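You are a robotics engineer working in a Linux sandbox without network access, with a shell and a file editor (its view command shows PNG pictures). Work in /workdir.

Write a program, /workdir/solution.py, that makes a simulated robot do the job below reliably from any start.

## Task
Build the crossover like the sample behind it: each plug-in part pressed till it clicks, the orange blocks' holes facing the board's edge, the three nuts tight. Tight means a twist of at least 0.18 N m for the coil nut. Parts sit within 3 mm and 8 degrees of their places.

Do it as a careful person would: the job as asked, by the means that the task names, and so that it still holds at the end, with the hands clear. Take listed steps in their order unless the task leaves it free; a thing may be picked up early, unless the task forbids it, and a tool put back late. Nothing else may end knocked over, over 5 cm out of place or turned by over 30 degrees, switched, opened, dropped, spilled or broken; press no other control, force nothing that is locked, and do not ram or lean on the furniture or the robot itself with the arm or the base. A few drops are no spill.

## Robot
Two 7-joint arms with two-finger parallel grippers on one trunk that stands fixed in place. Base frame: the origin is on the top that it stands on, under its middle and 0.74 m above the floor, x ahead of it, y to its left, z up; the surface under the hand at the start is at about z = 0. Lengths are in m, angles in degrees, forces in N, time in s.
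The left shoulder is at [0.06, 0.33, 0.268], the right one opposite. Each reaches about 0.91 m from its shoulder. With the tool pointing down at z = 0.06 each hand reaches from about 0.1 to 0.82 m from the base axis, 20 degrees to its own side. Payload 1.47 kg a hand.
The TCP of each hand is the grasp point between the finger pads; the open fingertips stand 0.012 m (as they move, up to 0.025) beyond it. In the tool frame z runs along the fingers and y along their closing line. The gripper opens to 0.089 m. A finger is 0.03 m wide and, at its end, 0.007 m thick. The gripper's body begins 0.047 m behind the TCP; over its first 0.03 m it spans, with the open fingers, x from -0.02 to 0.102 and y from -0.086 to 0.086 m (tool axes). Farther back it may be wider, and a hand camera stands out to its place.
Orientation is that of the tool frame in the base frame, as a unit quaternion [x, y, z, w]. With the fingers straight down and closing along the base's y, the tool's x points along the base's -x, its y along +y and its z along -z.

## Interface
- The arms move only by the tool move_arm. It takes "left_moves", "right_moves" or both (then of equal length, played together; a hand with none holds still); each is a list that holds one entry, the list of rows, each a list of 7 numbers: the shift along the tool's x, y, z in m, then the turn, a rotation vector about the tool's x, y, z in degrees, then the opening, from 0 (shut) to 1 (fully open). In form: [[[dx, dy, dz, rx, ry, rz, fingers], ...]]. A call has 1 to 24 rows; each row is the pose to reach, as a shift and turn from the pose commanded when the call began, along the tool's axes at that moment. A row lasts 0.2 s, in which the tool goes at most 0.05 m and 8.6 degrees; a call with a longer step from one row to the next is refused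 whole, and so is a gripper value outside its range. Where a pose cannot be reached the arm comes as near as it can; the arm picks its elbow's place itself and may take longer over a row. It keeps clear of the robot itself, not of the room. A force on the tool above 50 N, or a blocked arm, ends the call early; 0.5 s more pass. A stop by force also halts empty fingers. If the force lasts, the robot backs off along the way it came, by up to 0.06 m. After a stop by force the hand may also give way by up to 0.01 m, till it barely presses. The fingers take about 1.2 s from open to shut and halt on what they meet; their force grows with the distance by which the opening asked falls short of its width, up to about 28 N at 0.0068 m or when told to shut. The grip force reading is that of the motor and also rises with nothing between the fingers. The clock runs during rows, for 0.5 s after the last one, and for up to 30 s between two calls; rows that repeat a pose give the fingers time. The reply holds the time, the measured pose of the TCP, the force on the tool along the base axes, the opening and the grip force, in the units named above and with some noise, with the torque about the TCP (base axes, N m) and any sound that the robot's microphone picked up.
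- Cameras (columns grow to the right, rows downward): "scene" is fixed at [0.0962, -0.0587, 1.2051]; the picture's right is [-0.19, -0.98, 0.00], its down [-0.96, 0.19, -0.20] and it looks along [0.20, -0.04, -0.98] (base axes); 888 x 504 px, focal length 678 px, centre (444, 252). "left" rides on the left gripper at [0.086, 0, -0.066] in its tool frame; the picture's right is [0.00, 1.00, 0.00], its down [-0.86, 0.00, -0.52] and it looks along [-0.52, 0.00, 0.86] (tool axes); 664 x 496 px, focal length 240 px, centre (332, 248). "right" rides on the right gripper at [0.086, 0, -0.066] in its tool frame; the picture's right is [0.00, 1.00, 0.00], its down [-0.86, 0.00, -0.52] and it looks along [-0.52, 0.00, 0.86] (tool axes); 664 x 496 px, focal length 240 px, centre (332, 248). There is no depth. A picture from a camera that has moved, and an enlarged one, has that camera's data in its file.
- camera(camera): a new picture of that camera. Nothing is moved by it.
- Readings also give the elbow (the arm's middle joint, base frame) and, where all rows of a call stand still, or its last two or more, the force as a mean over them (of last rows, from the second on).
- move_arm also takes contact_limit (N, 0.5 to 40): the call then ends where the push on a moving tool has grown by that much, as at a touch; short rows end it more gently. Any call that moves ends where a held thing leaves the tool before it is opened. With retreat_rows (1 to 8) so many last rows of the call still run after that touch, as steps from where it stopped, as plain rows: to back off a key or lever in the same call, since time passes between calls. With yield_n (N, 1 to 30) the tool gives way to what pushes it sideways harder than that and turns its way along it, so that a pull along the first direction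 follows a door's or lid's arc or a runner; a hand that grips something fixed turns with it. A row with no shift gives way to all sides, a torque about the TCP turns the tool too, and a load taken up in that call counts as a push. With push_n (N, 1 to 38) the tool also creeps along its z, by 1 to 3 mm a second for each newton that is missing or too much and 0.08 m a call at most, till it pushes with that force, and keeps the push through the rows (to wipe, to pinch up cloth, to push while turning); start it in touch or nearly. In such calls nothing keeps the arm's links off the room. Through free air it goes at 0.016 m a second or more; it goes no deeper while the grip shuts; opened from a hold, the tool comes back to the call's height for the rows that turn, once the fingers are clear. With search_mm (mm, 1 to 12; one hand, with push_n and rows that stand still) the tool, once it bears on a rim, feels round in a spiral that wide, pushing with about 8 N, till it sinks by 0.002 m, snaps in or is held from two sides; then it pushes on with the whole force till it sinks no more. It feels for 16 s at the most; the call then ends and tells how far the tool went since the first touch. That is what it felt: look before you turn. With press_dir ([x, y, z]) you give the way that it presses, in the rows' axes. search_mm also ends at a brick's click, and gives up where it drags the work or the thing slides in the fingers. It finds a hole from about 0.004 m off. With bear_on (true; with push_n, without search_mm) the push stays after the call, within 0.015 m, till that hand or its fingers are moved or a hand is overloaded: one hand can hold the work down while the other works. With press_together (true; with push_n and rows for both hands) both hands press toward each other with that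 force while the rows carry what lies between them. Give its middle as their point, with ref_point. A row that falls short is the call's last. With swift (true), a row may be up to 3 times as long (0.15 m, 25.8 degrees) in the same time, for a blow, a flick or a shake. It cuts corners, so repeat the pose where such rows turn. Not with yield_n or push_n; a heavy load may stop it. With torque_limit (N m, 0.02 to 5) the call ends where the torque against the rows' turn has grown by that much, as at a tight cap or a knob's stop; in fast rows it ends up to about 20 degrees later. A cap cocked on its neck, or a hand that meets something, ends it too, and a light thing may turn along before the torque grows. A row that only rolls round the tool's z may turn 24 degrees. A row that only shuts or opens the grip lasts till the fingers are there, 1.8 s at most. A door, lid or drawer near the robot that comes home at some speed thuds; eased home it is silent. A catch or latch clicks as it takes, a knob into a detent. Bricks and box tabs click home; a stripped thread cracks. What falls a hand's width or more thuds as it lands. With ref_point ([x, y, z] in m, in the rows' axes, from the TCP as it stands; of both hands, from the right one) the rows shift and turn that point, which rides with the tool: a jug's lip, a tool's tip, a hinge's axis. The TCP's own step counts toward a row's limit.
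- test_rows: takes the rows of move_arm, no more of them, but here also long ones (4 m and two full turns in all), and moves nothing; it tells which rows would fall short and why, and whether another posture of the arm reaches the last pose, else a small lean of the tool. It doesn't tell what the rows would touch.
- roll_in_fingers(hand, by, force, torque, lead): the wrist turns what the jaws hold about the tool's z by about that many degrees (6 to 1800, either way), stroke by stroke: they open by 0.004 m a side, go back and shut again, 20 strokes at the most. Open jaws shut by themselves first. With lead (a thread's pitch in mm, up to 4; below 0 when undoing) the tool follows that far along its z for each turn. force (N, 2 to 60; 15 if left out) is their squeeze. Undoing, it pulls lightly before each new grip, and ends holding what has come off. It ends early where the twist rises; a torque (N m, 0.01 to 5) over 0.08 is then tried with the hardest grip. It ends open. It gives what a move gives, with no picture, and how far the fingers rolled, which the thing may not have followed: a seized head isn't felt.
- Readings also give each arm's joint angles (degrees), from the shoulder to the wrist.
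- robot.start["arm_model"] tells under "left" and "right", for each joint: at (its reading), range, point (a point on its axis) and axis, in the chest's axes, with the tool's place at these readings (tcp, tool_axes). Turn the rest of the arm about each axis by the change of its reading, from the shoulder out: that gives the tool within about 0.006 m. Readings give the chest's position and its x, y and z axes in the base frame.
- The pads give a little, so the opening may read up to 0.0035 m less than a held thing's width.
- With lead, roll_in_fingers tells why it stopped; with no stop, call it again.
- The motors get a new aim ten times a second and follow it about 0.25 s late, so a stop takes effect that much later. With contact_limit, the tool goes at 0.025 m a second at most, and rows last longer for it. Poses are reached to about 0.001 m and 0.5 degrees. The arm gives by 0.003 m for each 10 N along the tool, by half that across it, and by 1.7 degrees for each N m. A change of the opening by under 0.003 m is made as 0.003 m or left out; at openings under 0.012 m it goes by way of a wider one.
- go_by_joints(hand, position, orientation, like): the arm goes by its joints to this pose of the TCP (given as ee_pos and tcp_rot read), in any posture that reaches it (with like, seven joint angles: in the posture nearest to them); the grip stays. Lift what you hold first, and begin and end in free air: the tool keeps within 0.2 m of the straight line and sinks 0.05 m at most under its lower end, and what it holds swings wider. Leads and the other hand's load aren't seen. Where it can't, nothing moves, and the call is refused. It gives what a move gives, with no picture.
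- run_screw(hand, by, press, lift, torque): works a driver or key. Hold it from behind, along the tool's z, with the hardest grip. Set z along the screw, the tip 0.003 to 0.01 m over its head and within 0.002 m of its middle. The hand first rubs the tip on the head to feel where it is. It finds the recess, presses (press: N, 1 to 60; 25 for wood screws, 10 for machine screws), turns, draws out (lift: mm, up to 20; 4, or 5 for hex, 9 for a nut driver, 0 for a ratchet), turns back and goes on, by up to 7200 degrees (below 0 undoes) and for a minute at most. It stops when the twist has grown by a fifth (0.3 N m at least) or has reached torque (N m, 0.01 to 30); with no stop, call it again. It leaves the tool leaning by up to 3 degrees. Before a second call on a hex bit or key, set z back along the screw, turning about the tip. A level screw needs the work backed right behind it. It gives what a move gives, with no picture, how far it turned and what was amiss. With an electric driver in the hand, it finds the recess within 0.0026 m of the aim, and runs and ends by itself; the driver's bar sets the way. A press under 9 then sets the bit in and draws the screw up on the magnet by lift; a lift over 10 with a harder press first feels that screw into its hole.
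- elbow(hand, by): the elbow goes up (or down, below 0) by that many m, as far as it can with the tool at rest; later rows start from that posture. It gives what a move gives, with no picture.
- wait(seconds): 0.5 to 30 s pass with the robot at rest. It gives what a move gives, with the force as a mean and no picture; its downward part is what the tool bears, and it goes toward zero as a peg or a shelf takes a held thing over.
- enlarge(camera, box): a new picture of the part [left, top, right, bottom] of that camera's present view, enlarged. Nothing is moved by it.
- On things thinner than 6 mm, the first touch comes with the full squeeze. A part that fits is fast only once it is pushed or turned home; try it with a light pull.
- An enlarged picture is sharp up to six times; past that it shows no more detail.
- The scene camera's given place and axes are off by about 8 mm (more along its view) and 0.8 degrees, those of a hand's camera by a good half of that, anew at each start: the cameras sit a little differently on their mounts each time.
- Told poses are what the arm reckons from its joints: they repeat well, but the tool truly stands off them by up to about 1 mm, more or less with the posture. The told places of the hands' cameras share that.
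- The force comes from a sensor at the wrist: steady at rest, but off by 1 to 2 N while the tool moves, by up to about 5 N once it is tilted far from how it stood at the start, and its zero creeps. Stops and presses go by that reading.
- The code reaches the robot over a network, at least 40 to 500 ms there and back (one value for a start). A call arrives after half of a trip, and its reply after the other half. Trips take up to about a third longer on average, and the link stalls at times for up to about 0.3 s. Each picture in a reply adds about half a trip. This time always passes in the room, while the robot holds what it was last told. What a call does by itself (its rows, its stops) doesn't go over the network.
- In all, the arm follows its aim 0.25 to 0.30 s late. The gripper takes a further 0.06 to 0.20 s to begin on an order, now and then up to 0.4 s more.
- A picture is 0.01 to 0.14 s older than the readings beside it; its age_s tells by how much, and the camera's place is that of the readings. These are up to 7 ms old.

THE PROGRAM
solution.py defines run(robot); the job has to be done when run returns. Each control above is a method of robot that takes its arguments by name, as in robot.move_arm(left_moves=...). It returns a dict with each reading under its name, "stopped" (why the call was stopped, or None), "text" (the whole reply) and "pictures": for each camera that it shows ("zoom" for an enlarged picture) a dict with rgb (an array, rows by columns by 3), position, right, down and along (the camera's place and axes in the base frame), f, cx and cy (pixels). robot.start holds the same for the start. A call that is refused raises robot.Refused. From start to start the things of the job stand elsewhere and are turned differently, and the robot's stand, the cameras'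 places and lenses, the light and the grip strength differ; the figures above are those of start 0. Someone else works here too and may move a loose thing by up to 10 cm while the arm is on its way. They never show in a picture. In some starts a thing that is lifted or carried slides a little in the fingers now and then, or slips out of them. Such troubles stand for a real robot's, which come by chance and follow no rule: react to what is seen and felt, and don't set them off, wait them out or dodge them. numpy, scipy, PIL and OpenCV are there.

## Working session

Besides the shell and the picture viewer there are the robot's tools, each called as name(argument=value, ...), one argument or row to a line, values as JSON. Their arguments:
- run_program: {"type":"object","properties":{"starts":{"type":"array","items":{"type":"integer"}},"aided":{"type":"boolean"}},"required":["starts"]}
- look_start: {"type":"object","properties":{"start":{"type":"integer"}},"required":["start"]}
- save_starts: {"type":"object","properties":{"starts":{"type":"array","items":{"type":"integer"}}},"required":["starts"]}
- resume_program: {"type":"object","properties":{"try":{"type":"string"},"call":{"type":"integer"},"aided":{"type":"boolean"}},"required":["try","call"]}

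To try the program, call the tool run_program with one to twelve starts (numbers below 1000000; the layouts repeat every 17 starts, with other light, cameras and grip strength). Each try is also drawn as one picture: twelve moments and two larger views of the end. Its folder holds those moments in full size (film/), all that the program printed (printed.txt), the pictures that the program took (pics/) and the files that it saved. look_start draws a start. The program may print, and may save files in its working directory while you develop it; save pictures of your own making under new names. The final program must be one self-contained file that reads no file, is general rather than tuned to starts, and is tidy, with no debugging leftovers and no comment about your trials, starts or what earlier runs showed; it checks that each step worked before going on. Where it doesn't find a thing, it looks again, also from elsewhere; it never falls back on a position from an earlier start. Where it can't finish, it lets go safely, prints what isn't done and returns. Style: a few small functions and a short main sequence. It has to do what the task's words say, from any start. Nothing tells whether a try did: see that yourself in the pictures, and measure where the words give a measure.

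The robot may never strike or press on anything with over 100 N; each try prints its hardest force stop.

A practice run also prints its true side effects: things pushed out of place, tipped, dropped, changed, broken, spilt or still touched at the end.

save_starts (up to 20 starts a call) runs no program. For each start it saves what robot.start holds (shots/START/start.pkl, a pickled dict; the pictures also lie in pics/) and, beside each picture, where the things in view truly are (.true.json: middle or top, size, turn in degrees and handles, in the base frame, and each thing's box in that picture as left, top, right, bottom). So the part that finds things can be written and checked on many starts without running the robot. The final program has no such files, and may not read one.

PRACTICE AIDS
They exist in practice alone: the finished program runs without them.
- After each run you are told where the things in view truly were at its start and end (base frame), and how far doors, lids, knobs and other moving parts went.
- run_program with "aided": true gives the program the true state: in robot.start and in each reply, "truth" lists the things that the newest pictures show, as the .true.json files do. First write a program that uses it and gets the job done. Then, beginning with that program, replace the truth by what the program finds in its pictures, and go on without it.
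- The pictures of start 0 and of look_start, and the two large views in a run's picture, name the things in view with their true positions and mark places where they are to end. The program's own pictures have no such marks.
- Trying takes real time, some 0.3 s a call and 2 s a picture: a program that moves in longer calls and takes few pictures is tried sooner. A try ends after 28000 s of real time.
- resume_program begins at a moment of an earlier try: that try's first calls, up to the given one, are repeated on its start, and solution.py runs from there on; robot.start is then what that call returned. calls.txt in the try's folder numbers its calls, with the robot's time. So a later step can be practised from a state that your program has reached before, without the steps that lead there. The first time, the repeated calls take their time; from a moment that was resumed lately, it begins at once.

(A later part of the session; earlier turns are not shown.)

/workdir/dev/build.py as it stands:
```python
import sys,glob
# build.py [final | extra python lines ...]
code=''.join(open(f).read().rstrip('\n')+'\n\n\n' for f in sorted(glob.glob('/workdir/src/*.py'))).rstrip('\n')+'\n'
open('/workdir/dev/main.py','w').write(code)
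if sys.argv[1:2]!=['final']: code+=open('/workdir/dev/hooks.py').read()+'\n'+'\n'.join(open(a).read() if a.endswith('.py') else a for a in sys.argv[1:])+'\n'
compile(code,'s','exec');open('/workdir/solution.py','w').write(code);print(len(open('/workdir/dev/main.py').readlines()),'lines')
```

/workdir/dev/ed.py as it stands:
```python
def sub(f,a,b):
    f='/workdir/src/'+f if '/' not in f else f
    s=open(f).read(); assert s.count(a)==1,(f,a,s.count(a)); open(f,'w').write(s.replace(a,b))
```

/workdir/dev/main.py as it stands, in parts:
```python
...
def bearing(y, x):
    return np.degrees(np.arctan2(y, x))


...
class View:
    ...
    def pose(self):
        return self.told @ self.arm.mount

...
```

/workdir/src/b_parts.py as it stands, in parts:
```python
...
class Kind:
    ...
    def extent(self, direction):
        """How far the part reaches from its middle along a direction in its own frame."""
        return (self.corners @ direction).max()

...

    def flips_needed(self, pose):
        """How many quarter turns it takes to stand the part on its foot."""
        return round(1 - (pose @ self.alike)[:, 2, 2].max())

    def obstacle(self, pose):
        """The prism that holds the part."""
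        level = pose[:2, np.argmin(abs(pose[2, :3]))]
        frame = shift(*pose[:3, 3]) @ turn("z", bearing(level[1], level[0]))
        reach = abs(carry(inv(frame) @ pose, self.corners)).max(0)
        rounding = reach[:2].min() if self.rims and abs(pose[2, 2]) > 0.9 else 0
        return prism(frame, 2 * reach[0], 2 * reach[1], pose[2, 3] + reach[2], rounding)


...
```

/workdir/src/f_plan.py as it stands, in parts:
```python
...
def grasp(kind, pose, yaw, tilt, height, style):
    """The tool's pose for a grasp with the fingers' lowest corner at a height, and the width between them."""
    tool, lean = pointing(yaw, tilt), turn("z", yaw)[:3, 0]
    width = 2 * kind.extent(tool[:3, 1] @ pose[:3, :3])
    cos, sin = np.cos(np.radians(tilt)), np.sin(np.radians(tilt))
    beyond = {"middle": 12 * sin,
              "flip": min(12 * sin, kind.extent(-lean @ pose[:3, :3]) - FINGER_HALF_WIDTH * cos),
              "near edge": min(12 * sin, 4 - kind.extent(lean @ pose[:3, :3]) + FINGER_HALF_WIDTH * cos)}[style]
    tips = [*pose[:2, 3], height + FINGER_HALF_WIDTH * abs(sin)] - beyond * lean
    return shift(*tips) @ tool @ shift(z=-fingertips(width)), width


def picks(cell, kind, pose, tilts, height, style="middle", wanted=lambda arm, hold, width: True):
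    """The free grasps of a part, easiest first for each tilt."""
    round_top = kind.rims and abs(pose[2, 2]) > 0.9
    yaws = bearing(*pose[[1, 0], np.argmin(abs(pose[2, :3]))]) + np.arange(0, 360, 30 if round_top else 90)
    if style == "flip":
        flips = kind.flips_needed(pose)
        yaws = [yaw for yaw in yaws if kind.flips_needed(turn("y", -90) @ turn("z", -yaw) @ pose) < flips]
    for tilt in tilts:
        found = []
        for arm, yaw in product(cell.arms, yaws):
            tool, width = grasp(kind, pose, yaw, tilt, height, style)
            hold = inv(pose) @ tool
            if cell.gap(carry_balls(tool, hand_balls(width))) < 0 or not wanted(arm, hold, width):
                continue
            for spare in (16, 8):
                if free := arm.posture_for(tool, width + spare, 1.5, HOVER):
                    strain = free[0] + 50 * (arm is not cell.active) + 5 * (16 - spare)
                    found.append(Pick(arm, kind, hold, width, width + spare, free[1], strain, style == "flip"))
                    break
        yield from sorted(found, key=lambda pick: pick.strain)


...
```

View /workdir/view/a.png

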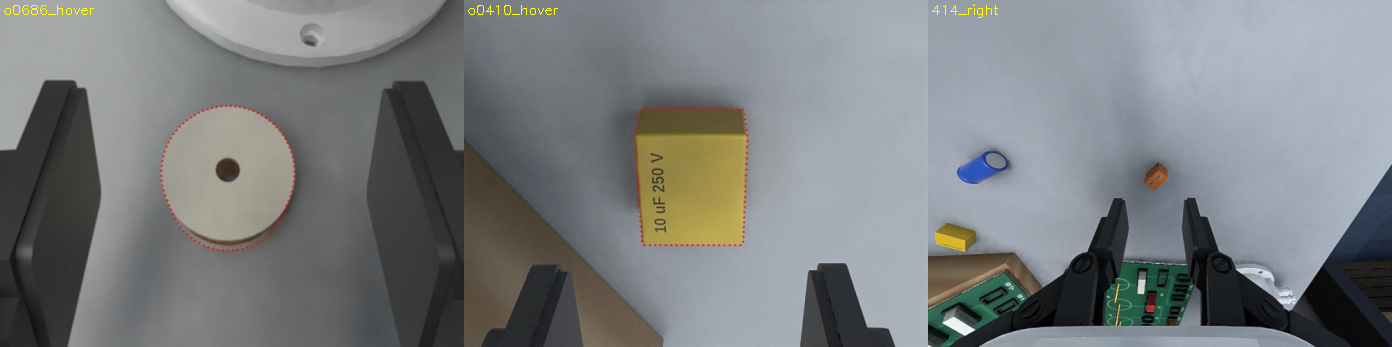

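```bash
cd /workdir/dev; python - <<'E'
from ed import sub
sub('b_parts.py','''    def flips_needed(self, pose):''','''    def round_from_above(self, pose):
        return bool(self.rims) and abs(pose[2, 2]) > 0.9

    def flips_needed(self, pose):''')
sub('b_parts.py','''reach[:2].min() if self.rims and abs(pose[2, 2]) > 0.9 else 0''','''reach[:2].min() if self.round_from_above(pose) else 0''')
sub('f_plan.py','''    round_top = kind.rims and abs(pose[2, 2]) > 0.9
    yaws = bearing(*pose[[1, 0], np.argmin(abs(pose[2, :3]))]) + np.arange(0, 360, 30 if round_top else 90)
''','''    spacing = 30 if kind.round_from_above(pose) else 90
    yaws = bearing(*pose[[1, 0], np.argmin(abs(pose[2, :3]))]) + np.arange(0, 360, spacing)
''')
sub('f_plan.py','''    beyond = {"middle": 12 * sin,''','''    near = 0 if kind.round_from_above(pose) else kind.extent(lean @ pose[:3, :3])  # where its full width begins
    beyond = {"middle": 12 * sin,''')
sub('f_plan.py','''4 - kind.extent(lean @ pose[:3, :3]) + FINGER''','''4 - near + FINGER''')
E
cd ..; python dev/build.py final; timeout 570 python dev/plantest.py 15 8 3 6 7 10 2>&1 | cut -c1-260; grep -A12 "did not get the small coil" runs/033_start66/log.txt | grep -c . ; for s in 66 83; do grep -E "small coil|DRAG" runs/033_start$s/log.txt | cut -c1-100; done
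```

```text
1646 lines
15 n 31 flipped 0 t 26 max 5.1 ('DRAG', 'small coi', array([ 87., 226.]), '0.1s', ('left', array([ 46., -46.,   0.])))
8 n 30 flipped 0 t 19 max 1.3
3 n 26 flipped 0 t 19 max 3.3
6 n 30 flipped 0 t 23 max 2.4
7 n 29 flipped 0 t 21 max 2.5
10 n 28 flipped 0 t 19 max 2.1
13
[796 1331s 1166r] == fill small coil [78. 55.] try 0
[814 1362s 1192r] TROUBLE the fingers did not get the small coil
[875 1443s 1268r] == fill small coil [78. 55.] try 1
[880 1450s 1275r] TROUBLE found no way to bring the small coil to its place
[1064 1973s 1828r] == fill small coil [78. 55.] try 3
[1075 1996s 1846r]   DRAGGED [ 76.7 240.2  11. ] [array([ 93. , 212.1])]
[1075 1996s 1846r] TROUBLE found no way to bring the small coil to its place
[1080 2002s 1851r] == fill small coil [78. 55.] try 4
[1108 2044s 1889r]   FITTED small coil True
[659 1179s 974r] == fill small coil [78. 55.] try 0
[679 1216s 1004r] TROUBLE the fingers did not get the small coil
[773 1360s 1126r] == fill small coil [78. 55.] try 2
[778 1366s 1136r] TROUBLE found no way to bring the small coil to its place
[895 1796s 1602r] == fill small coil [78. 55.] try 3
[906 1822s 1622r]   DRAGGED [ 80.3 237.6  11. ] [array([ 96.6, 209.4])]
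[906 1822s 1622r] TROUBLE found no way to bring the small coil to its place
[911 1828s 1628r] == fill small coil [78. 55.] try 4
[938 1872s 1668r]   FITTED small coil True
```

```bash
cd /workdir; python dev/build.py final; cp -r src bak/src046; cp solution.py bak/final046.py; grep -n -E "open\(|truth|import " solution.py; awk 'length>120' solution.py | wc -l
```

```text
1646 lines
5:from dataclasses import dataclass
6:from itertools import chain, islice, pairwise, product
8:import cv2
9:import numpy as np
10:from numpy.linalg import inv, norm
11:from scipy.optimize import least_squares
12:from scipy.spatial.transform import Rotation
0
```

run_program(
  starts=[505,506,507,508,509,510,511,512,513,514,515,516],
)

```text
start 505: the program ran to its end; ended at 2052 s after 1032 calls; force stops 0; side effects: none; picture: runs/046_start505/film.png
truly, at the start (base frame, m): crossover board middle [0.264, 0.021, 0.026], turned -86.0 degrees; large coil middle [0.188, 0.406, 0.016], turned -76.0 degrees; medium coil middle [0.615, 0.226, 0.014], turned -176.0 degrees; small coil middle [0.368, 0.272, 0.011], turned 74.0 degrees; coil nut middle [0.305, 0.298, 0.009], turned -125.0 degrees; coil nut middle [0.465, 0.226, 0.009], turned -75.0 degrees; coil nut middle [0.426, 0.39, 0.009], turned -34.0 degrees; round capacitor middle [0.193, -0.211, 0.013], turned 44.0 degrees; round capacitor middle [0.279, -0.449, 0.013], turned -53.0 degrees; film capacitor middle [0.416, -0.174, 0.009], turned -159.0 degrees; film capacitor middle [0.062, -0.248, 0.007], turned -31.0 degrees; power resistor middle [0.377, -0.339, 0.006], turned -139.0 degrees; power resistor middle [0.22, 0.221, 0.006], turned 149.0 degrees; terminal block middle [0.342, -0.169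, 0.008], turned 119.0 degrees; terminal block middle [0.32, -0.222, 0.011], turned -120.0 degrees; terminal block middle [0.269, -0.337, 0.008], turned -50.0 degrees
truly, at the end (base frame, m): crossover board middle [0.264, 0.021, 0.026], turned -86.0 degrees; large coil middle [0.312, 0.126, 0.026], turned -68.0 degrees; medium coil middle [0.319, 0.032, 0.023], turned 30.0 degrees; small coil middle [0.324, -0.053, 0.021], turned 58.0 degrees; coil nut middle [0.324, -0.053, 0.04], turned -155.0 degrees; coil nut middle [0.318, 0.033, 0.045], turned -158.0 degrees; coil nut middle [0.312, 0.127, 0.05], turned -98.0 degrees; round capacitor middle [0.244, 0.142, 0.031], turned 133.0 degrees; round capacitor middle [0.247, 0.09, 0.031], turned 78.0 degrees; film capacitor middle [0.251, 0.032, 0.025], turned -86.0 degrees; film capacitor middle [0.255, -0.025, 0.022], turned -86.0 degrees; power resistor middle [0.282, -0.09, 0.019], turned -85.0 degrees; power resistor middle [0.244, -0.093, 0.019], turned 94.0 degrees; terminal block middle [0.186, 0.138, 0.021], turned -86.0 degrees; terminal block middle [0.189, 0.086, 0.021], turned -86.0 degrees; terminal block middle [0.193, 0.034, 0.021], turned -87.0 degrees
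Setback: found no power resistor where one seemed to be
Setback: found no way to bring the red film capacitor to its place
Setback: found no way to bring the large coil to its place
Setback: found no way to bring the red film capacitor to its place
Setback: found no way to bring the large coil to its place
Setback: found no way to bring the large coil to its place
Setback: found no way to bring the large coil to its place
Setback: found no way to bring the large coil to its place

start 506: the program ran to its end; ended at 1951 s after 1075 calls; force stops 0; side effects: none; picture: runs/046_start506/film.png
truly, at the start (base frame, m): crossover board middle [0.266, -0.284, 0.026], turned -95.0 degrees; large coil middle [0.527, -0.015, 0.016], turned 13.0 degrees; medium coil middle [0.266, 0.031, 0.014], turned -38.0 degrees; small coil middle [0.195, -0.004, 0.011], turned 6.0 degrees; coil nut middle [0.433, -0.159, 0.009], turned -111.0 degrees; coil nut middle [0.555, -0.088, 0.009], turned 92.0 degrees; coil nut middle [0.412, 0.155, 0.009], turned 174.0 degrees; round capacitor middle [0.423, -0.264, 0.013], turned -130.0 degrees; round capacitor middle [0.093, -0.435, 0.013], turned -174.0 degrees; film capacitor middle [0.408, -0.548, 0.009], turned 23.0 degrees; film capacitor middle [0.337, -0.659, 0.007], turned 6.0 degrees; power resistor middle [0.068, -0.562, 0.006], turned -154.0 degrees; power resistor middle [0.105, -0.192, 0.006], turned 134.0 degrees; terminal block middle [0.146, -0.482, 0.011], turned -123.0 degrees; terminal block middle [0.338, -0.543, 0.011], turned -138.0 degrees; terminal block middle [0.211, -0.64, 0.011], turned -104.0 degrees
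truly, at the end (base frame, m): crossover board middle [0.266, -0.284, 0.026], turned -95.0 degrees; large coil middle [0.329, -0.188, 0.026], turned 13.0 degrees; medium coil middle [0.321, -0.28, 0.023], turned -56.0 degrees; small coil middle [0.314, -0.367, 0.021], turned -37.0 degrees; coil nut middle [0.33, -0.187, 0.05], turned -151.0 degrees; coil nut middle [0.314, -0.367, 0.04], turned 38.0 degrees; coil nut middle [0.321, -0.281, 0.045], turned 85.0 degrees; round capacitor middle [0.265, -0.162, 0.031], turned -67.0 degrees; round capacitor middle [0.26, -0.213, 0.031], turned 79.0 degrees; film capacitor middle [0.255, -0.271, 0.025], turned -95.0 degrees; film capacitor middle [0.25, -0.328, 0.022], turned -95.0 degrees; power resistor middle [0.228, -0.393, 0.019], turned -95.0 degrees; power resistor middle [0.266, -0.397, 0.019], turned -95.0 degrees; terminal block middle [0.207, -0.156, 0.021], turned -95.0 degrees; terminal block middle [0.202, -0.208, 0.021], turned -95.0 degrees; terminal block middle [0.198, -0.26, 0.021], turned -95.0 degrees
Setback: the level link does not click
Setback: the level link does not click
Setback: the board has moved

start 507: the program ran to its end; ended at 2277 s after 1159 calls; force stops 0; side effects: none; picture: runs/046_start507/film.png
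truly, at the start (base frame, m): crossover board middle [0.247, -0.051, 0.026], turned -89.0 degrees; large coil middle [0.395, 0.363, 0.016], turned -160.0 degrees; medium coil middle [0.157, 0.161, 0.014], turned 45.0 degrees; small coil middle [0.411, 0.053, 0.011], turned 54.0 degrees; coil nut middle [0.378, 0.134, 0.009], turned -158.0 degrees; coil nut middle [0.36, 0.215, 0.009], turned -70.0 degrees; coil nut middle [0.444, 0.167, 0.009], turned -83.0 degrees; round capacitor middle [0.403, -0.109, 0.013], turned -16.0 degrees; round capacitor middle [0.196, -0.34, 0.013], turned 102.0 degrees; film capacitor middle [0.302, -0.519, 0.009], turned -30.0 degrees; film capacitor middle [0.324, -0.434, 0.007], turned 32.0 degrees; power resistor middle [0.077, -0.259, 0.006], turned 7.0 degrees; power resistor middle [0.068, -0.08, 0.006], turned -140.0 degrees; terminal block middle [0.107, -0.143, 0.008], turned 148.0 degrees; terminal block middle [0.242, -0.343, 0.011], turned -94.0 degrees; terminal block middle [0.322, -0.297, 0.011], turned -33.0 degrees
truly, at the end (base frame, m): crossover board middle [0.247, -0.05, 0.026], turned -89.0 degrees; large coil middle [0.3, 0.053, 0.026], turned 163.0 degrees; medium coil middle [0.302, -0.04, 0.023], turned 33.0 degrees; small coil middle [0.303, -0.127, 0.021], turned 115.0 degrees; coil nut middle [0.3, 0.053, 0.05], turned -170.0 degrees; coil nut middle [0.302, -0.041, 0.045], turned -127.0 degrees; coil nut middle [0.303, -0.127, 0.04], turned 179.0 degrees; round capacitor middle [0.234, 0.02, 0.031], turned 104.0 degrees; round capacitor middle [0.233, 0.072, 0.031], turned 79.0 degrees; film capacitor middle [0.235, -0.038, 0.025], turned -89.0 degrees; film capacitor middle [0.235, -0.095,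 0.022], turned -89.0 degrees; power resistor middle [0.22, -0.162, 0.019], turned -89.0 degrees; power resistor middle [0.258, -0.162, 0.019], turned 91.0 degrees; terminal block middle [0.175, 0.071, 0.021], turned -89.0 degrees; terminal block middle [0.176, 0.019, 0.021], turned -90.0 degrees; terminal block middle [0.177, -0.033, 0.021], turned -89.0 degrees
Setback: the terminal block has moved
Setback: the terminal block slipped out
Setback: found no way to bring the power resistor to its place
Setback: found no way to bring the level link to its place
Setback: found no way to bring the power resistor to its place
Setback: found no way to bring the level link to its place
Setback: the level link slipped out
Setback: found no way to bring the power resistor to its place
Setback: the level link slipped out
Setback: the power resistor slipped out

start 508: the program ran to its end; ended at 1649 s after 918 calls; force stops 0; side effects: none; picture: runs/046_start508/film.png
truly, at the start (base frame, m): crossover board middle [0.272, 0.083, 0.026], turned -98.0 degrees; large coil middle [0.296, 0.475, 0.016], turned -115.0 degrees; medium coil middle [0.564, 0.325, 0.014], turned -54.0 degrees; small coil middle [0.087, 0.226, 0.011], turned -112.0 degrees; coil nut middle [0.355, 0.304, 0.009], turned -98.0 degrees; coil nut middle [0.417, 0.373, 0.009], turned -32.0 degrees; coil nut middle [0.497, 0.385, 0.009], turned 73.0 degrees; round capacitor middle [0.403, -0.201, 0.013], turned 3.0 degrees; round capacitor middle [0.429, 0.064, 0.013], turned 110.0 degrees; film capacitor middle [0.319, -0.332, 0.009], turned 51.0 degrees; film capacitor middle [0.454, -0.248, 0.007], turned -179.0 degrees; power resistor middle [0.506, -0.339, 0.006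], turned -89.0 degrees; power resistor middle [0.547, 0.224, 0.006], turned 163.0 degrees; terminal block middle [0.327, -0.13, 0.011], turned -66.0 degrees; terminal block middle [0.449, -0.115, 0.008], turned -155.0 degrees; terminal block middle [0.136, -0.208, 0.008], turned -30.0 degrees
truly, at the end (base frame, m): crossover board middle [0.272, 0.084, 0.026], turned -98.0 degrees; large coil middle [0.34, 0.178, 0.026], turned -134.0 degrees; medium coil middle [0.328, 0.084, 0.023], turned -104.0 degrees; small coil middle [0.317, -0.001, 0.021], turned -23.0 degrees; coil nut middle [0.34, 0.178, 0.05], turned -152.0 degrees; coil nut middle [0.328, 0.084, 0.045], turned -94.0 degrees; coil nut middle [0.474, 0.025, 0.013], turned -127.0 degrees; round capacitor middle [0.269, 0.155, 0.031], turned -89.0 degrees; round capacitor middle [0.276, 0.206, 0.031], turned -25.0 degrees; film capacitor middle [0.262, 0.097, 0.025], turned -97.0 degrees; film capacitor middle [0.254, 0.041, 0.022], turned 83.0 degrees; power resistor middle [0.23, -0.024, 0.019], turned -97.0 degrees; power resistor middle [0.267, -0.029, 0.019], turned -98.0 degrees; terminal block middle [0.212, 0.162, 0.021], turned -97.0 degrees; terminal block middle [0.219, 0.214, 0.021], turned -98.0 degrees; terminal block middle [0.205, 0.111, 0.021], turned -98.0 degrees
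Setback: found no way to bring the small coil to its place
Setback: found no way to bring the small coil to its place
Not done: the coil nut

start 509: the program ran to its end; ended at 2132 s after 981 calls; force stops 0; side effects: none; picture: runs/046_start509/film.png
truly, at the start (base frame, m): crossover board middle [0.223, -0.04, 0.026], turned 175.0 degrees; large coil middle [0.41, 0.118, 0.016], turned -172.0 degrees; medium coil middle [0.237, 0.297, 0.014], turned -154.0 degrees; small coil middle [0.367, 0.296, 0.011], turned 159.0 degrees; coil nut middle [0.472, 0.235, 0.009], turned -50.0 degrees; coil nut middle [0.366, 0.384, 0.009], turned -110.0 degrees; coil nut middle [0.481, 0.368, 0.009], turned 44.0 degrees; round capacitor middle [0.189, -0.227, 0.013], turned 77.0 degrees; round capacitor middle [0.35, -0.316, 0.013], turned 134.0 degrees; film capacitor middle [0.414, -0.31, 0.009], turned -54.0 degrees; film capacitor middle [0.434, -0.081, 0.007], turned 133.0 degrees; power resistor middle [0.317, -0.454, 0.006], turned 41.0 degrees; power resistor middle [0.307, 0.104, 0.006], turned -25.0 degrees; terminal block middle [0.251, -0.209, 0.008], turned -122.0 degrees; terminal block middle [0.302, -0.196, 0.011], turned -78.0 degrees; terminal block middle [0.362, -0.256, 0.011], turned -40.0 degrees
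truly, at the end (base frame, m): crossover board middle [0.223, -0.041, 0.026], turned 175.0 degrees; large coil middle [0.32, -0.104, 0.026], turned -167.0 degrees; medium coil middle [0.225, -0.096, 0.023], turned 167.0 degrees; small coil middle [0.14, -0.088, 0.021], turned 98.0 degrees; coil nut middle [0.32, -0.104, 0.05], turned 57.0 degrees; coil nut middle [0.226, -0.096, 0.045], turned 142.0 degrees; coil nut middle [0.14, -0.089, 0.04], turned -82.0 degrees; round capacitor middle [0.345, -0.039, 0.031], turned 50.0 degrees; round capacitor middle [0.293, -0.035, 0.031], turned 31.0 degrees; film capacitor middle [0.235, -0.03, 0.025], turned -5.0 degrees; film capacitor middle [0.179, -0.025, 0.022], turned -5.0 degrees; power resistor middle [0.113, -0.003, 0.019], turned -5.0 degrees; power resistor middle [0.11, -0.041, 0.019], turned 175.0 degrees; terminal block middle [0.298, 0.023, 0.021], turned 175.0 degrees; terminal block middle [0.246, 0.028, 0.021], turned 176.0 degrees; terminal block middle [0.35, 0.019, 0.021], turned 176.0 degrees
Setback: the yellow film capacitor has moved

start 510: the program ran to its end; ended at 3024 s after 1848 calls; force stops 0; side effects: none; picture: runs/046_start510/film.png
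truly, at the start (base frame, m): crossover board middle [0.253, -0.121, 0.026], turned -89.0 degrees; large coil middle [0.107, -0.129, 0.016], turned -177.0 degrees; medium coil middle [0.178, 0.098, 0.014], turned 33.0 degrees; small coil middle [0.165, 0.265, 0.011], turned 178.0 degrees; coil nut middle [0.372, 0.061, 0.009], turned -75.0 degrees; coil nut middle [0.272, 0.158, 0.009], turned -109.0 degrees; coil nut middle [0.401, 0.27, 0.009], turned -167.0 degrees; round capacitor middle [0.053, -0.438, 0.013], turned -17.0 degrees; round capacitor middle [0.339, -0.521, 0.013], turned 37.0 degrees; film capacitor middle [0.371, -0.349, 0.009], turned 159.0 degrees; film capacitor middle [0.423, -0.497, 0.007], turned -168.0 degrees; power resistor middle [0.153, -0.379, 0.006], turned -31.0 degrees; power resistor middle [0.429, 0.182, 0.006], turned -16.0 degrees; terminal block middle [0.107, -0.243, 0.011], turned -88.0 degrees; terminal block middle [0.278, -0.323, 0.011], turned -101.0 degrees; terminal block middle [0.295, -0.366, 0.008], turned -167.0 degrees
truly, at the end (base frame, m): crossover board middle [0.254, -0.121, 0.026], turned -89.0 degrees; large coil middle [0.308, -0.019, 0.026], turned -136.0 degrees; medium coil middle [0.308, -0.113, 0.023], turned -3.0 degrees; small coil middle [0.309, -0.199, 0.021], turned -102.0 degrees; coil nut middle [0.307, -0.019, 0.05], turned -154.0 degrees; coil nut middle [0.308, -0.113, 0.045], turned -155.0 degrees; coil nut middle [0.309, -0.199, 0.04], turned 132.0 degrees; round capacitor middle [0.24, 0.0, 0.031], turned 173.0 degrees; round capacitor middle [0.241, -0.052, 0.031], turned 54.0 degrees; film capacitor middle [0.241, -0.11, 0.025], turned 91.0 degrees; film capacitor middle [0.242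, -0.167, 0.022], turned 91.0 degrees; power resistor middle [0.09, -0.366, 0.006], turned -28.0 degrees; power resistor middle [0.227, -0.234, 0.019], turned -89.0 degrees; terminal block middle [0.182, 0.0, 0.021], turned -89.0 degrees; terminal block middle [0.183, -0.052, 0.021], turned -90.0 degrees; terminal block middle [0.183, -0.104, 0.021], turned -89.0 degrees
Setback: found no way to bring the terminal block to its place
Setback: the fingers did not get the power resistor
Setback: the level link does not click
Setback: the level link does not click
Setback: found no power resistor where one seemed to be
Setback: found no power resistor where one seemed to be
Setback: found no way to bring the terminal block to its place
Setback: found no power resistor where one seemed to be
Setback: found no power resistor where one seemed to be
Setback: found no power resistor where one seemed to be
Setback: found no power resistor
Setback: found no power resistor
Setback: found no power resistor where one seemed to be
Setback: found no power resistor where one seemed to be
Setback: found no power resistor
Setback: found no power resistor
Setback: the power resistor is no longer there
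Setback: found no power resistor where one seemed to be
Setback: found no power resistor where one seemed to be
Setback: found no power resistor where one seemed to be
Not done: the power resistor

start 511: the program ran to its end; ended at 2115 s after 1105 calls; force stops 0; side effects: none; picture: runs/046_start511/film.png
truly, at the start (base frame, m): crossover board middle [0.3, -0.1, 0.026], turned -90.0 degrees; large coil middle [0.136, 0.165, 0.016], turned -169.0 degrees; medium coil middle [0.461, -0.064, 0.014], turned -72.0 degrees; small coil middle [0.141, -0.031, 0.011], turned 171.0 degrees; coil nut middle [0.472, 0.046, 0.009], turned 90.0 degrees; coil nut middle [0.304, 0.097, 0.009], turned -6.0 degrees; coil nut middle [0.349, 0.107, 0.009], turned -78.0 degrees; round capacitor middle [0.298, -0.514, 0.013], turned -31.0 degrees; round capacitor middle [0.334, -0.299, 0.013], turned -10.0 degrees; film capacitor middle [0.218, -0.431, 0.009], turned 170.0 degrees; film capacitor middle [0.145, -0.105, 0.007], turned 14.0 degrees; power resistor middle [0.144, -0.449, 0.006], turned -141.0 degrees; power resistor middle [0.494, 0.148, 0.006], turned -172.0 degrees; terminal block middle [0.226, -0.306, 0.011], turned -102.0 degrees; terminal block middle [0.434, -0.338, 0.011], turned -103.0 degrees; terminal block middle [0.271, -0.452, 0.008], turned -76.0 degrees
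truly, at the end (base frame, m): crossover board middle [0.3, -0.101, 0.026], turned -90.0 degrees; large coil middle [0.355, 0.002, 0.026], turned 169.0 degrees; medium coil middle [0.355, -0.093, 0.023], turned -35.0 degrees; small coil middle [0.355, -0.179, 0.021], turned 173.0 degrees; coil nut middle [0.355, -0.179, 0.04], turned 169.0 degrees; coil nut middle [0.355, -0.093, 0.045], turned -64.0 degrees; coil nut middle [0.355, 0.001, 0.05], turned -98.0 degrees; round capacitor middle [0.288, 0.021, 0.031], turned -54.0 degrees; round capacitor middle [0.288, -0.031, 0.031], turned 84.0 degrees; film capacitor middle [0.288, -0.089, 0.025], turned 90.0 degrees; film capacitor middle [0.288, -0.146, 0.022], turned 90.0 degrees; power resistor middle [0.272, -0.212, 0.019], turned -90.0 degrees; power resistor middle [0.31, -0.213, 0.019], turned -90.0 degrees; terminal block middle [0.23, -0.03, 0.021], turned -90.0 degrees; terminal block middle [0.23, 0.022, 0.021], turned -90.0 degrees; terminal block middle [0.23, -0.082, 0.021], turned -90.0 degrees
Setback: the round capacitor slipped out
Setback: the round capacitor slipped out
Setback: the level link does not click

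start 512: the program ran to its end; ended at 1881 s after 969 calls; force stops 0; side effects: none; picture: runs/046_start512/film.png
truly, at the start (base frame, m): crossover board middle [0.3, -0.2, 0.026], turned -90.0 degrees; large coil middle [0.324, 0.221, 0.016], turned 96.0 degrees; medium coil middle [0.285, 0.05, 0.014], turned 26.0 degrees; small coil middle [0.601, 0.125, 0.011], turned 54.0 degrees; coil nut middle [0.352, -0.002, 0.009], turned -114.0 degrees; coil nut middle [0.406, -0.001, 0.009], turned -15.0 degrees; coil nut middle [0.418, 0.072, 0.009], turned -176.0 degrees; round capacitor middle [0.104, -0.506, 0.013], turned -50.0 degrees; round capacitor middle [0.158, -0.168, 0.013], turned -137.0 degrees; film capacitor middle [0.492, -0.529, 0.009], turned 43.0 degrees; film capacitor middle [0.52, -0.421, 0.007], turned -166.0 degrees; power resistor middle [0.425, -0.456, 0.006], turned -132.0 degrees; power resistor middle [0.153, 0.043, 0.006], turned 146.0 degrees; terminal block middle [0.243, -0.47, 0.008], turned -144.0 degrees; terminal block middle [0.358, -0.409, 0.008], turned -28.0 degrees; terminal block middle [0.272, -0.55, 0.011], turned -42.0 degrees
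truly, at the end (base frame, m): crossover board middle [0.3, -0.2, 0.026], turned -90.0 degrees; large coil middle [0.354, -0.098, 0.026], turned 63.0 degrees; medium coil middle [0.354, -0.192, 0.023], turned -5.0 degrees; small coil middle [0.354, -0.279, 0.021], turned 85.0 degrees; coil nut middle [0.355, -0.098, 0.05], turned -159.0 degrees; coil nut middle [0.355, -0.192, 0.045], turned -53.0 degrees; coil nut middle [0.354, -0.278, 0.04], turned 112.0 degrees; round capacitor middle [0.288, -0.13, 0.031], turned 42.0 degrees; round capacitor middle [0.288, -0.078, 0.031], turned 54.0 degrees; film capacitor middle [0.288, -0.188, 0.025], turned -90.0 degrees; film capacitor middle [0.287, -0.245, 0.022], turned -90.0 degrees; power resistor middle [0.309, -0.312, 0.019], turned 90.0 degrees; power resistor middle [0.271, -0.312, 0.019], turned 90.0 degrees; terminal block middle [0.23, -0.13, 0.021], turned -90.0 degrees; terminal block middle [0.23, -0.078, 0.021], turned -90.0 degrees; terminal block middle [0.23, -0.182, 0.021], turned -90.0 degrees

start 513: the program ran to its end; ended at 2753 s after 1596 calls; force stops 0; side effects: none; picture: runs/046_start513/film.png
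truly, at the start (base frame, m): crossover board middle [0.266, 0.026, 0.026], turned -84.0 degrees; large coil middle [0.228, 0.37, 0.016], turned 76.0 degrees; medium coil middle [0.047, 0.2, 0.014], turned 34.0 degrees; small coil middle [0.548, 0.19, 0.011], turned 64.0 degrees; coil nut middle [0.444, 0.186, 0.009], turned -53.0 degrees; coil nut middle [0.488, 0.269, 0.009], turned -128.0 degrees; coil nut middle [0.36, 0.358, 0.009], turned -122.0 degrees; round capacitor middle [0.39, -0.265, 0.013], turned -104.0 degrees; round capacitor middle [0.098, -0.073, 0.013], turned -109.0 degrees; film capacitor middle [0.28, -0.265, 0.009], turned 125.0 degrees; film capacitor middle [0.432, -0.203, 0.007], turned 167.0 degrees; power resistor middle [0.23, -0.421, 0.006], turned 100.0 degrees; power resistor middle [0.353, 0.484, 0.006], turned -103.0 degrees; terminal block middle [0.143, -0.177, 0.011], turned -93.0 degrees; terminal block middle [0.452, -0.289, 0.011], turned -95.0 degrees; terminal block middle [0.34, -0.29, 0.011], turned -74.0 degrees
truly, at the end (base frame, m): crossover board middle [0.266, 0.027, 0.026], turned -84.0 degrees; large coil middle [0.31, 0.134, 0.026], turned 170.0 degrees; medium coil middle [0.32, 0.04, 0.023], turned -2.0 degrees; small coil middle [0.329, -0.045, 0.021], turned 28.0 degrees; coil nut middle [0.328, -0.045, 0.04], turned -130.0 degrees; coil nut middle [0.31, 0.134, 0.05], turned 171.0 degrees; coil nut middle [0.32, 0.04, 0.045], turned 106.0 degrees; round capacitor middle [0.247, 0.095, 0.031], turned -122.0 degrees; round capacitor middle [0.242, 0.147, 0.031], turned 22.0 degrees; film capacitor middle [0.253, 0.037, 0.025], turned 96.0 degrees; film capacitor middle [0.258, -0.019, 0.022], turned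 97.0 degrees; power resistor middle [0.287, -0.084, 0.019], turned -84.0 degrees; power resistor middle [0.249, -0.088, 0.019], turned -84.0 degrees; terminal block middle [0.184, 0.141, 0.021], turned -84.0 degrees; terminal block middle [0.194, 0.037, 0.021], turned -84.0 degrees; terminal block middle [0.189, 0.089, 0.021], turned -84.0 degrees
Setback: found no power resistor where one seemed to be
Setback: the power resistor has moved
Setback: the fingers did not get the terminal block
Setback: found no power resistor where one seemed to be
Setback: found no power resistor where one seemed to be
Setback: found no power resistor where one seemed to be
Setback: found no power resistor where one seemed to be
Setback: found no power resistor where one seemed to be
Setback: found no power resistor where one seemed to be
Setback: found no power resistor where one seemed to be
Setback: found no power resistor where one seemed to be
Setback: found no coil nut
Setback: found no coil nut
Setback: found no coil nut
Setback: the power resistor has moved
Setback: the power resistor has moved
Setback: found no way to bring the power resistor to its place
Setback: the power resistor does not go into its place

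start 514: the program ran to its end; ended at 2333 s after 1184 calls; force stops 0; side effects: none; picture: runs/046_start514/film.png
truly, at the start (base frame, m): crossover board middle [0.273, -0.123, 0.026], turned -92.0 degrees; large coil middle [0.175, 0.216, 0.016], turned -42.0 degrees; medium coil middle [0.391, 0.361, 0.014], turned -5.0 degrees; small coil middle [0.222, 0.132, 0.011], turned 97.0 degrees; coil nut middle [0.35, 0.155, 0.009], turned -71.0 degrees; coil nut middle [0.417, 0.073, 0.009], turned -116.0 degrees; coil nut middle [0.373, 0.203, 0.009], turned 89.0 degrees; round capacitor middle [0.428, -0.078, 0.013], turned -44.0 degrees; round capacitor middle [0.409, -0.218, 0.013], turned -73.0 degrees; film capacitor middle [0.46, -0.15, 0.009], turned 84.0 degrees; film capacitor middle [0.32, -0.587, 0.007], turned -169.0 degrees; power resistor middle [0.142, -0.389, 0.006], turned -78.0 degrees; power resistor middle [0.428, 0.004, 0.006], turned -120.0 degrees; terminal block middle [0.208, -0.323, 0.011], turned -66.0 degrees; terminal block middle [0.295, -0.374, 0.008], turned -150.0 degrees; terminal block middle [0.191, -0.367, 0.008], turned 81.0 degrees
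truly, at the end (base frame, m): crossover board middle [0.273, -0.123, 0.026], turned -92.0 degrees; large coil middle [0.331, -0.022, 0.026], turned 58.0 degrees; medium coil middle [0.328, -0.118, 0.023], turned -18.0 degrees; small coil middle [0.325, -0.203, 0.021], turned 22.0 degrees; coil nut middle [0.328, -0.117, 0.045], turned -102.0 degrees; coil nut middle [0.331, -0.023, 0.05], turned -110.0 degrees; coil nut middle [0.326, -0.203, 0.04], turned 17.0 degrees; round capacitor middle [0.264, -0.001, 0.031], turned 167.0 degrees; round capacitor middle [0.263, -0.053, 0.031], turned -55.0 degrees; film capacitor middle [0.261, -0.111, 0.025], turned 89.0 degrees; film capacitor middle [0.26, -0.168, 0.022], turned -91.0 degrees; power resistor middle [0.242, -0.235, 0.019], turned -92.0 degrees; power resistor middle [0.28, -0.236, 0.019], turned 89.0 degrees; terminal block middle [0.205, -0.052, 0.021], turned -92.0 degrees; terminal block middle [0.206, 0.0, 0.021], turned -92.0 degrees; terminal block middle [0.203, -0.104, 0.021], turned -92.0 degrees
Setback: the level link does not click
Setback: the level link does not click
Setback: the level link does not click
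Setback: the small coil has moved

start 515: the program ran to its end; ended at 1830 s after 1015 calls; force stops 0; side effects: none; picture: runs/046_start515/film.png
truly, at the start (base frame, m): crossover board middle [0.3, 0.3, 0.026], turned -90.0 degrees; large coil middle [0.61, 0.549, 0.016], turned 138.0 degrees; medium coil middle [0.324, 0.694, 0.014], turned 98.0 degrees; small coil middle [0.134, 0.52, 0.011], turned 130.0 degrees; coil nut middle [0.325, 0.498, 0.009], turned 120.0 degrees; coil nut middle [0.448, 0.545, 0.009], turned -58.0 degrees; coil nut middle [0.436, 0.759, 0.009], turned 164.0 degrees; round capacitor middle [0.37, -0.104, 0.013], turned 151.0 degrees; round capacitor middle [0.128, 0.233, 0.013], turned -74.0 degrees; film capacitor middle [0.519, -0.005, 0.009], turned 177.0 degrees; film capacitor middle [0.329, 0.1, 0.007], turned 5.0 degrees; power resistor middle [0.424, 0.017, 0.006], turned -162.0 degrees; power resistor middle [0.396, 0.627, 0.006], turned -132.0 degrees; terminal block middle [0.169, 0.076, 0.011], turned -103.0 degrees; terminal block middle [0.313, -0.011, 0.011], turned -103.0 degrees; terminal block middle [0.161, 0.002, 0.011], turned -103.0 degrees
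truly, at the end (base frame, m): crossover board middle [0.303, 0.299, 0.026], turned -91.0 degrees; large coil middle [0.36, 0.401, 0.026], turned 121.0 degrees; medium coil middle [0.358, 0.306, 0.023], turned 42.0 degrees; small coil middle [0.356, 0.22, 0.021], turned 69.0 degrees; coil nut middle [0.36, 0.4, 0.05], turned 89.0 degrees; coil nut middle [0.358, 0.306, 0.045], turned -173.0 degrees; coil nut middle [0.356, 0.22, 0.04], turned 90.0 degrees; round capacitor middle [0.292, 0.37, 0.031], turned -172.0 degrees; round capacitor middle [0.293, 0.422, 0.031], turned 100.0 degrees; film capacitor middle [0.291, 0.312, 0.025], turned -91.0 degrees; film capacitor middle [0.29, 0.255, 0.022], turned -91.0 degrees; power resistor middle [0.273, 0.188, 0.019], turned -91.0 degrees; power resistor middle [0.311, 0.187, 0.019], turned -91.0 degrees; terminal block middle [0.235, 0.423, 0.021], turned -91.0 degrees; terminal block middle [0.233, 0.319, 0.021], turned -91.0 degrees; terminal block middle [0.234, 0.371, 0.021], turned -91.0 degrees
Setback: the fingers did not get the terminal block
Setback: the level link does not click
Setback: the small coil slipped out

start 516: the program ran to its end; ended at 1959 s after 1006 calls; force stops 0; side effects: none; picture: runs/046_start516/film.png
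truly, at the start (base frame, m): crossover board middle [0.263, -0.093, 0.026], turned -170.0 degrees; large coil middle [0.603, 0.138, 0.016], turned 66.0 degrees; medium coil middle [0.332, 0.183, 0.014], turned 165.0 degrees; small coil middle [0.077, 0.206, 0.011], turned 13.0 degrees; coil nut middle [0.328, 0.093, 0.009], turned 51.0 degrees; coil nut middle [0.5, 0.146, 0.009], turned -129.0 degrees; coil nut middle [0.348, 0.271, 0.009], turned -86.0 degrees; round capacitor middle [0.372, -0.251, 0.013], turned 100.0 degrees; round capacitor middle [0.233, -0.253, 0.013], turned -15.0 degrees; film capacitor middle [0.44, -0.302, 0.009], turned -1.0 degrees; film capacitor middle [0.506, -0.384, 0.007], turned 64.0 degrees; power resistor middle [0.372, -0.539, 0.006], turned 15.0 degrees; power resistor middle [0.229, 0.143, 0.006], turned 172.0 degrees; terminal block middle [0.307, -0.262, 0.011], turned -122.0 degrees; terminal block middle [0.406, -0.393, 0.011], turned -114.0 degrees; terminal block middle [0.347, -0.349, 0.008], turned 142.0 degrees
truly, at the end (base frame, m): crossover board middle [0.262, -0.092, 0.026], turned -170.0 degrees; large coil middle [0.603, 0.138, 0.016], turned 66.0 degrees; medium coil middle [0.28, -0.145, 0.023], turned 128.0 degrees; small coil middle [0.194, -0.16, 0.021], turned -65.0 degrees; coil nut middle [0.195, -0.16, 0.04], turned -10.0 degrees; coil nut middle [0.28, -0.145, 0.045], turned 155.0 degrees; coil nut middle [0.348, 0.271, 0.009], turned -86.0 degrees; round capacitor middle [0.329, -0.068, 0.031], turned 92.0 degrees; round capacitor middle [0.38, -0.059, 0.031], turned -132.0 degrees; film capacitor middle [0.272, -0.078, 0.025], turned 10.0 degrees; film capacitor middle [0.216, -0.088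, 0.022], turned -170.0 degrees; power resistor middle [0.147, -0.084, 0.019], turned 10.0 degrees; power resistor middle [0.153, -0.121, 0.019], turned -169.0 degrees; terminal block middle [0.37, -0.001, 0.021], turned -170.0 degrees; terminal block middle [0.267, -0.02, 0.021], turned -169.0 degrees; terminal block middle [0.319, -0.011, 0.021], turned -170.0 degrees
Setback: found no large coil where one seemed to be
Setback: found no way to bring the large coil to its place
Setback: found no way to bring the large coil to its place
Setback: found no way to bring the large coil to its place
Setback: found no way to bring the large coil to its place
Setback: found no way to bring the large coil to its place
Setback: found no way to bring the large coil to its place
Setback: found no way to bring the large coil to its place
Setback: found no way to bring the large coil to its place
Setback: found no way to bring the large coil to its place
Setback: found no way to bring the large coil to its place
Setback: found no way to bring the large coil to its place
Setback: found no way to bring the large coil to its place
Setback: found no way to bring the large coil to its place
Setback: found no way to bring the large coil to its place
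Not done: the large coil
Not done: the coil nut
```

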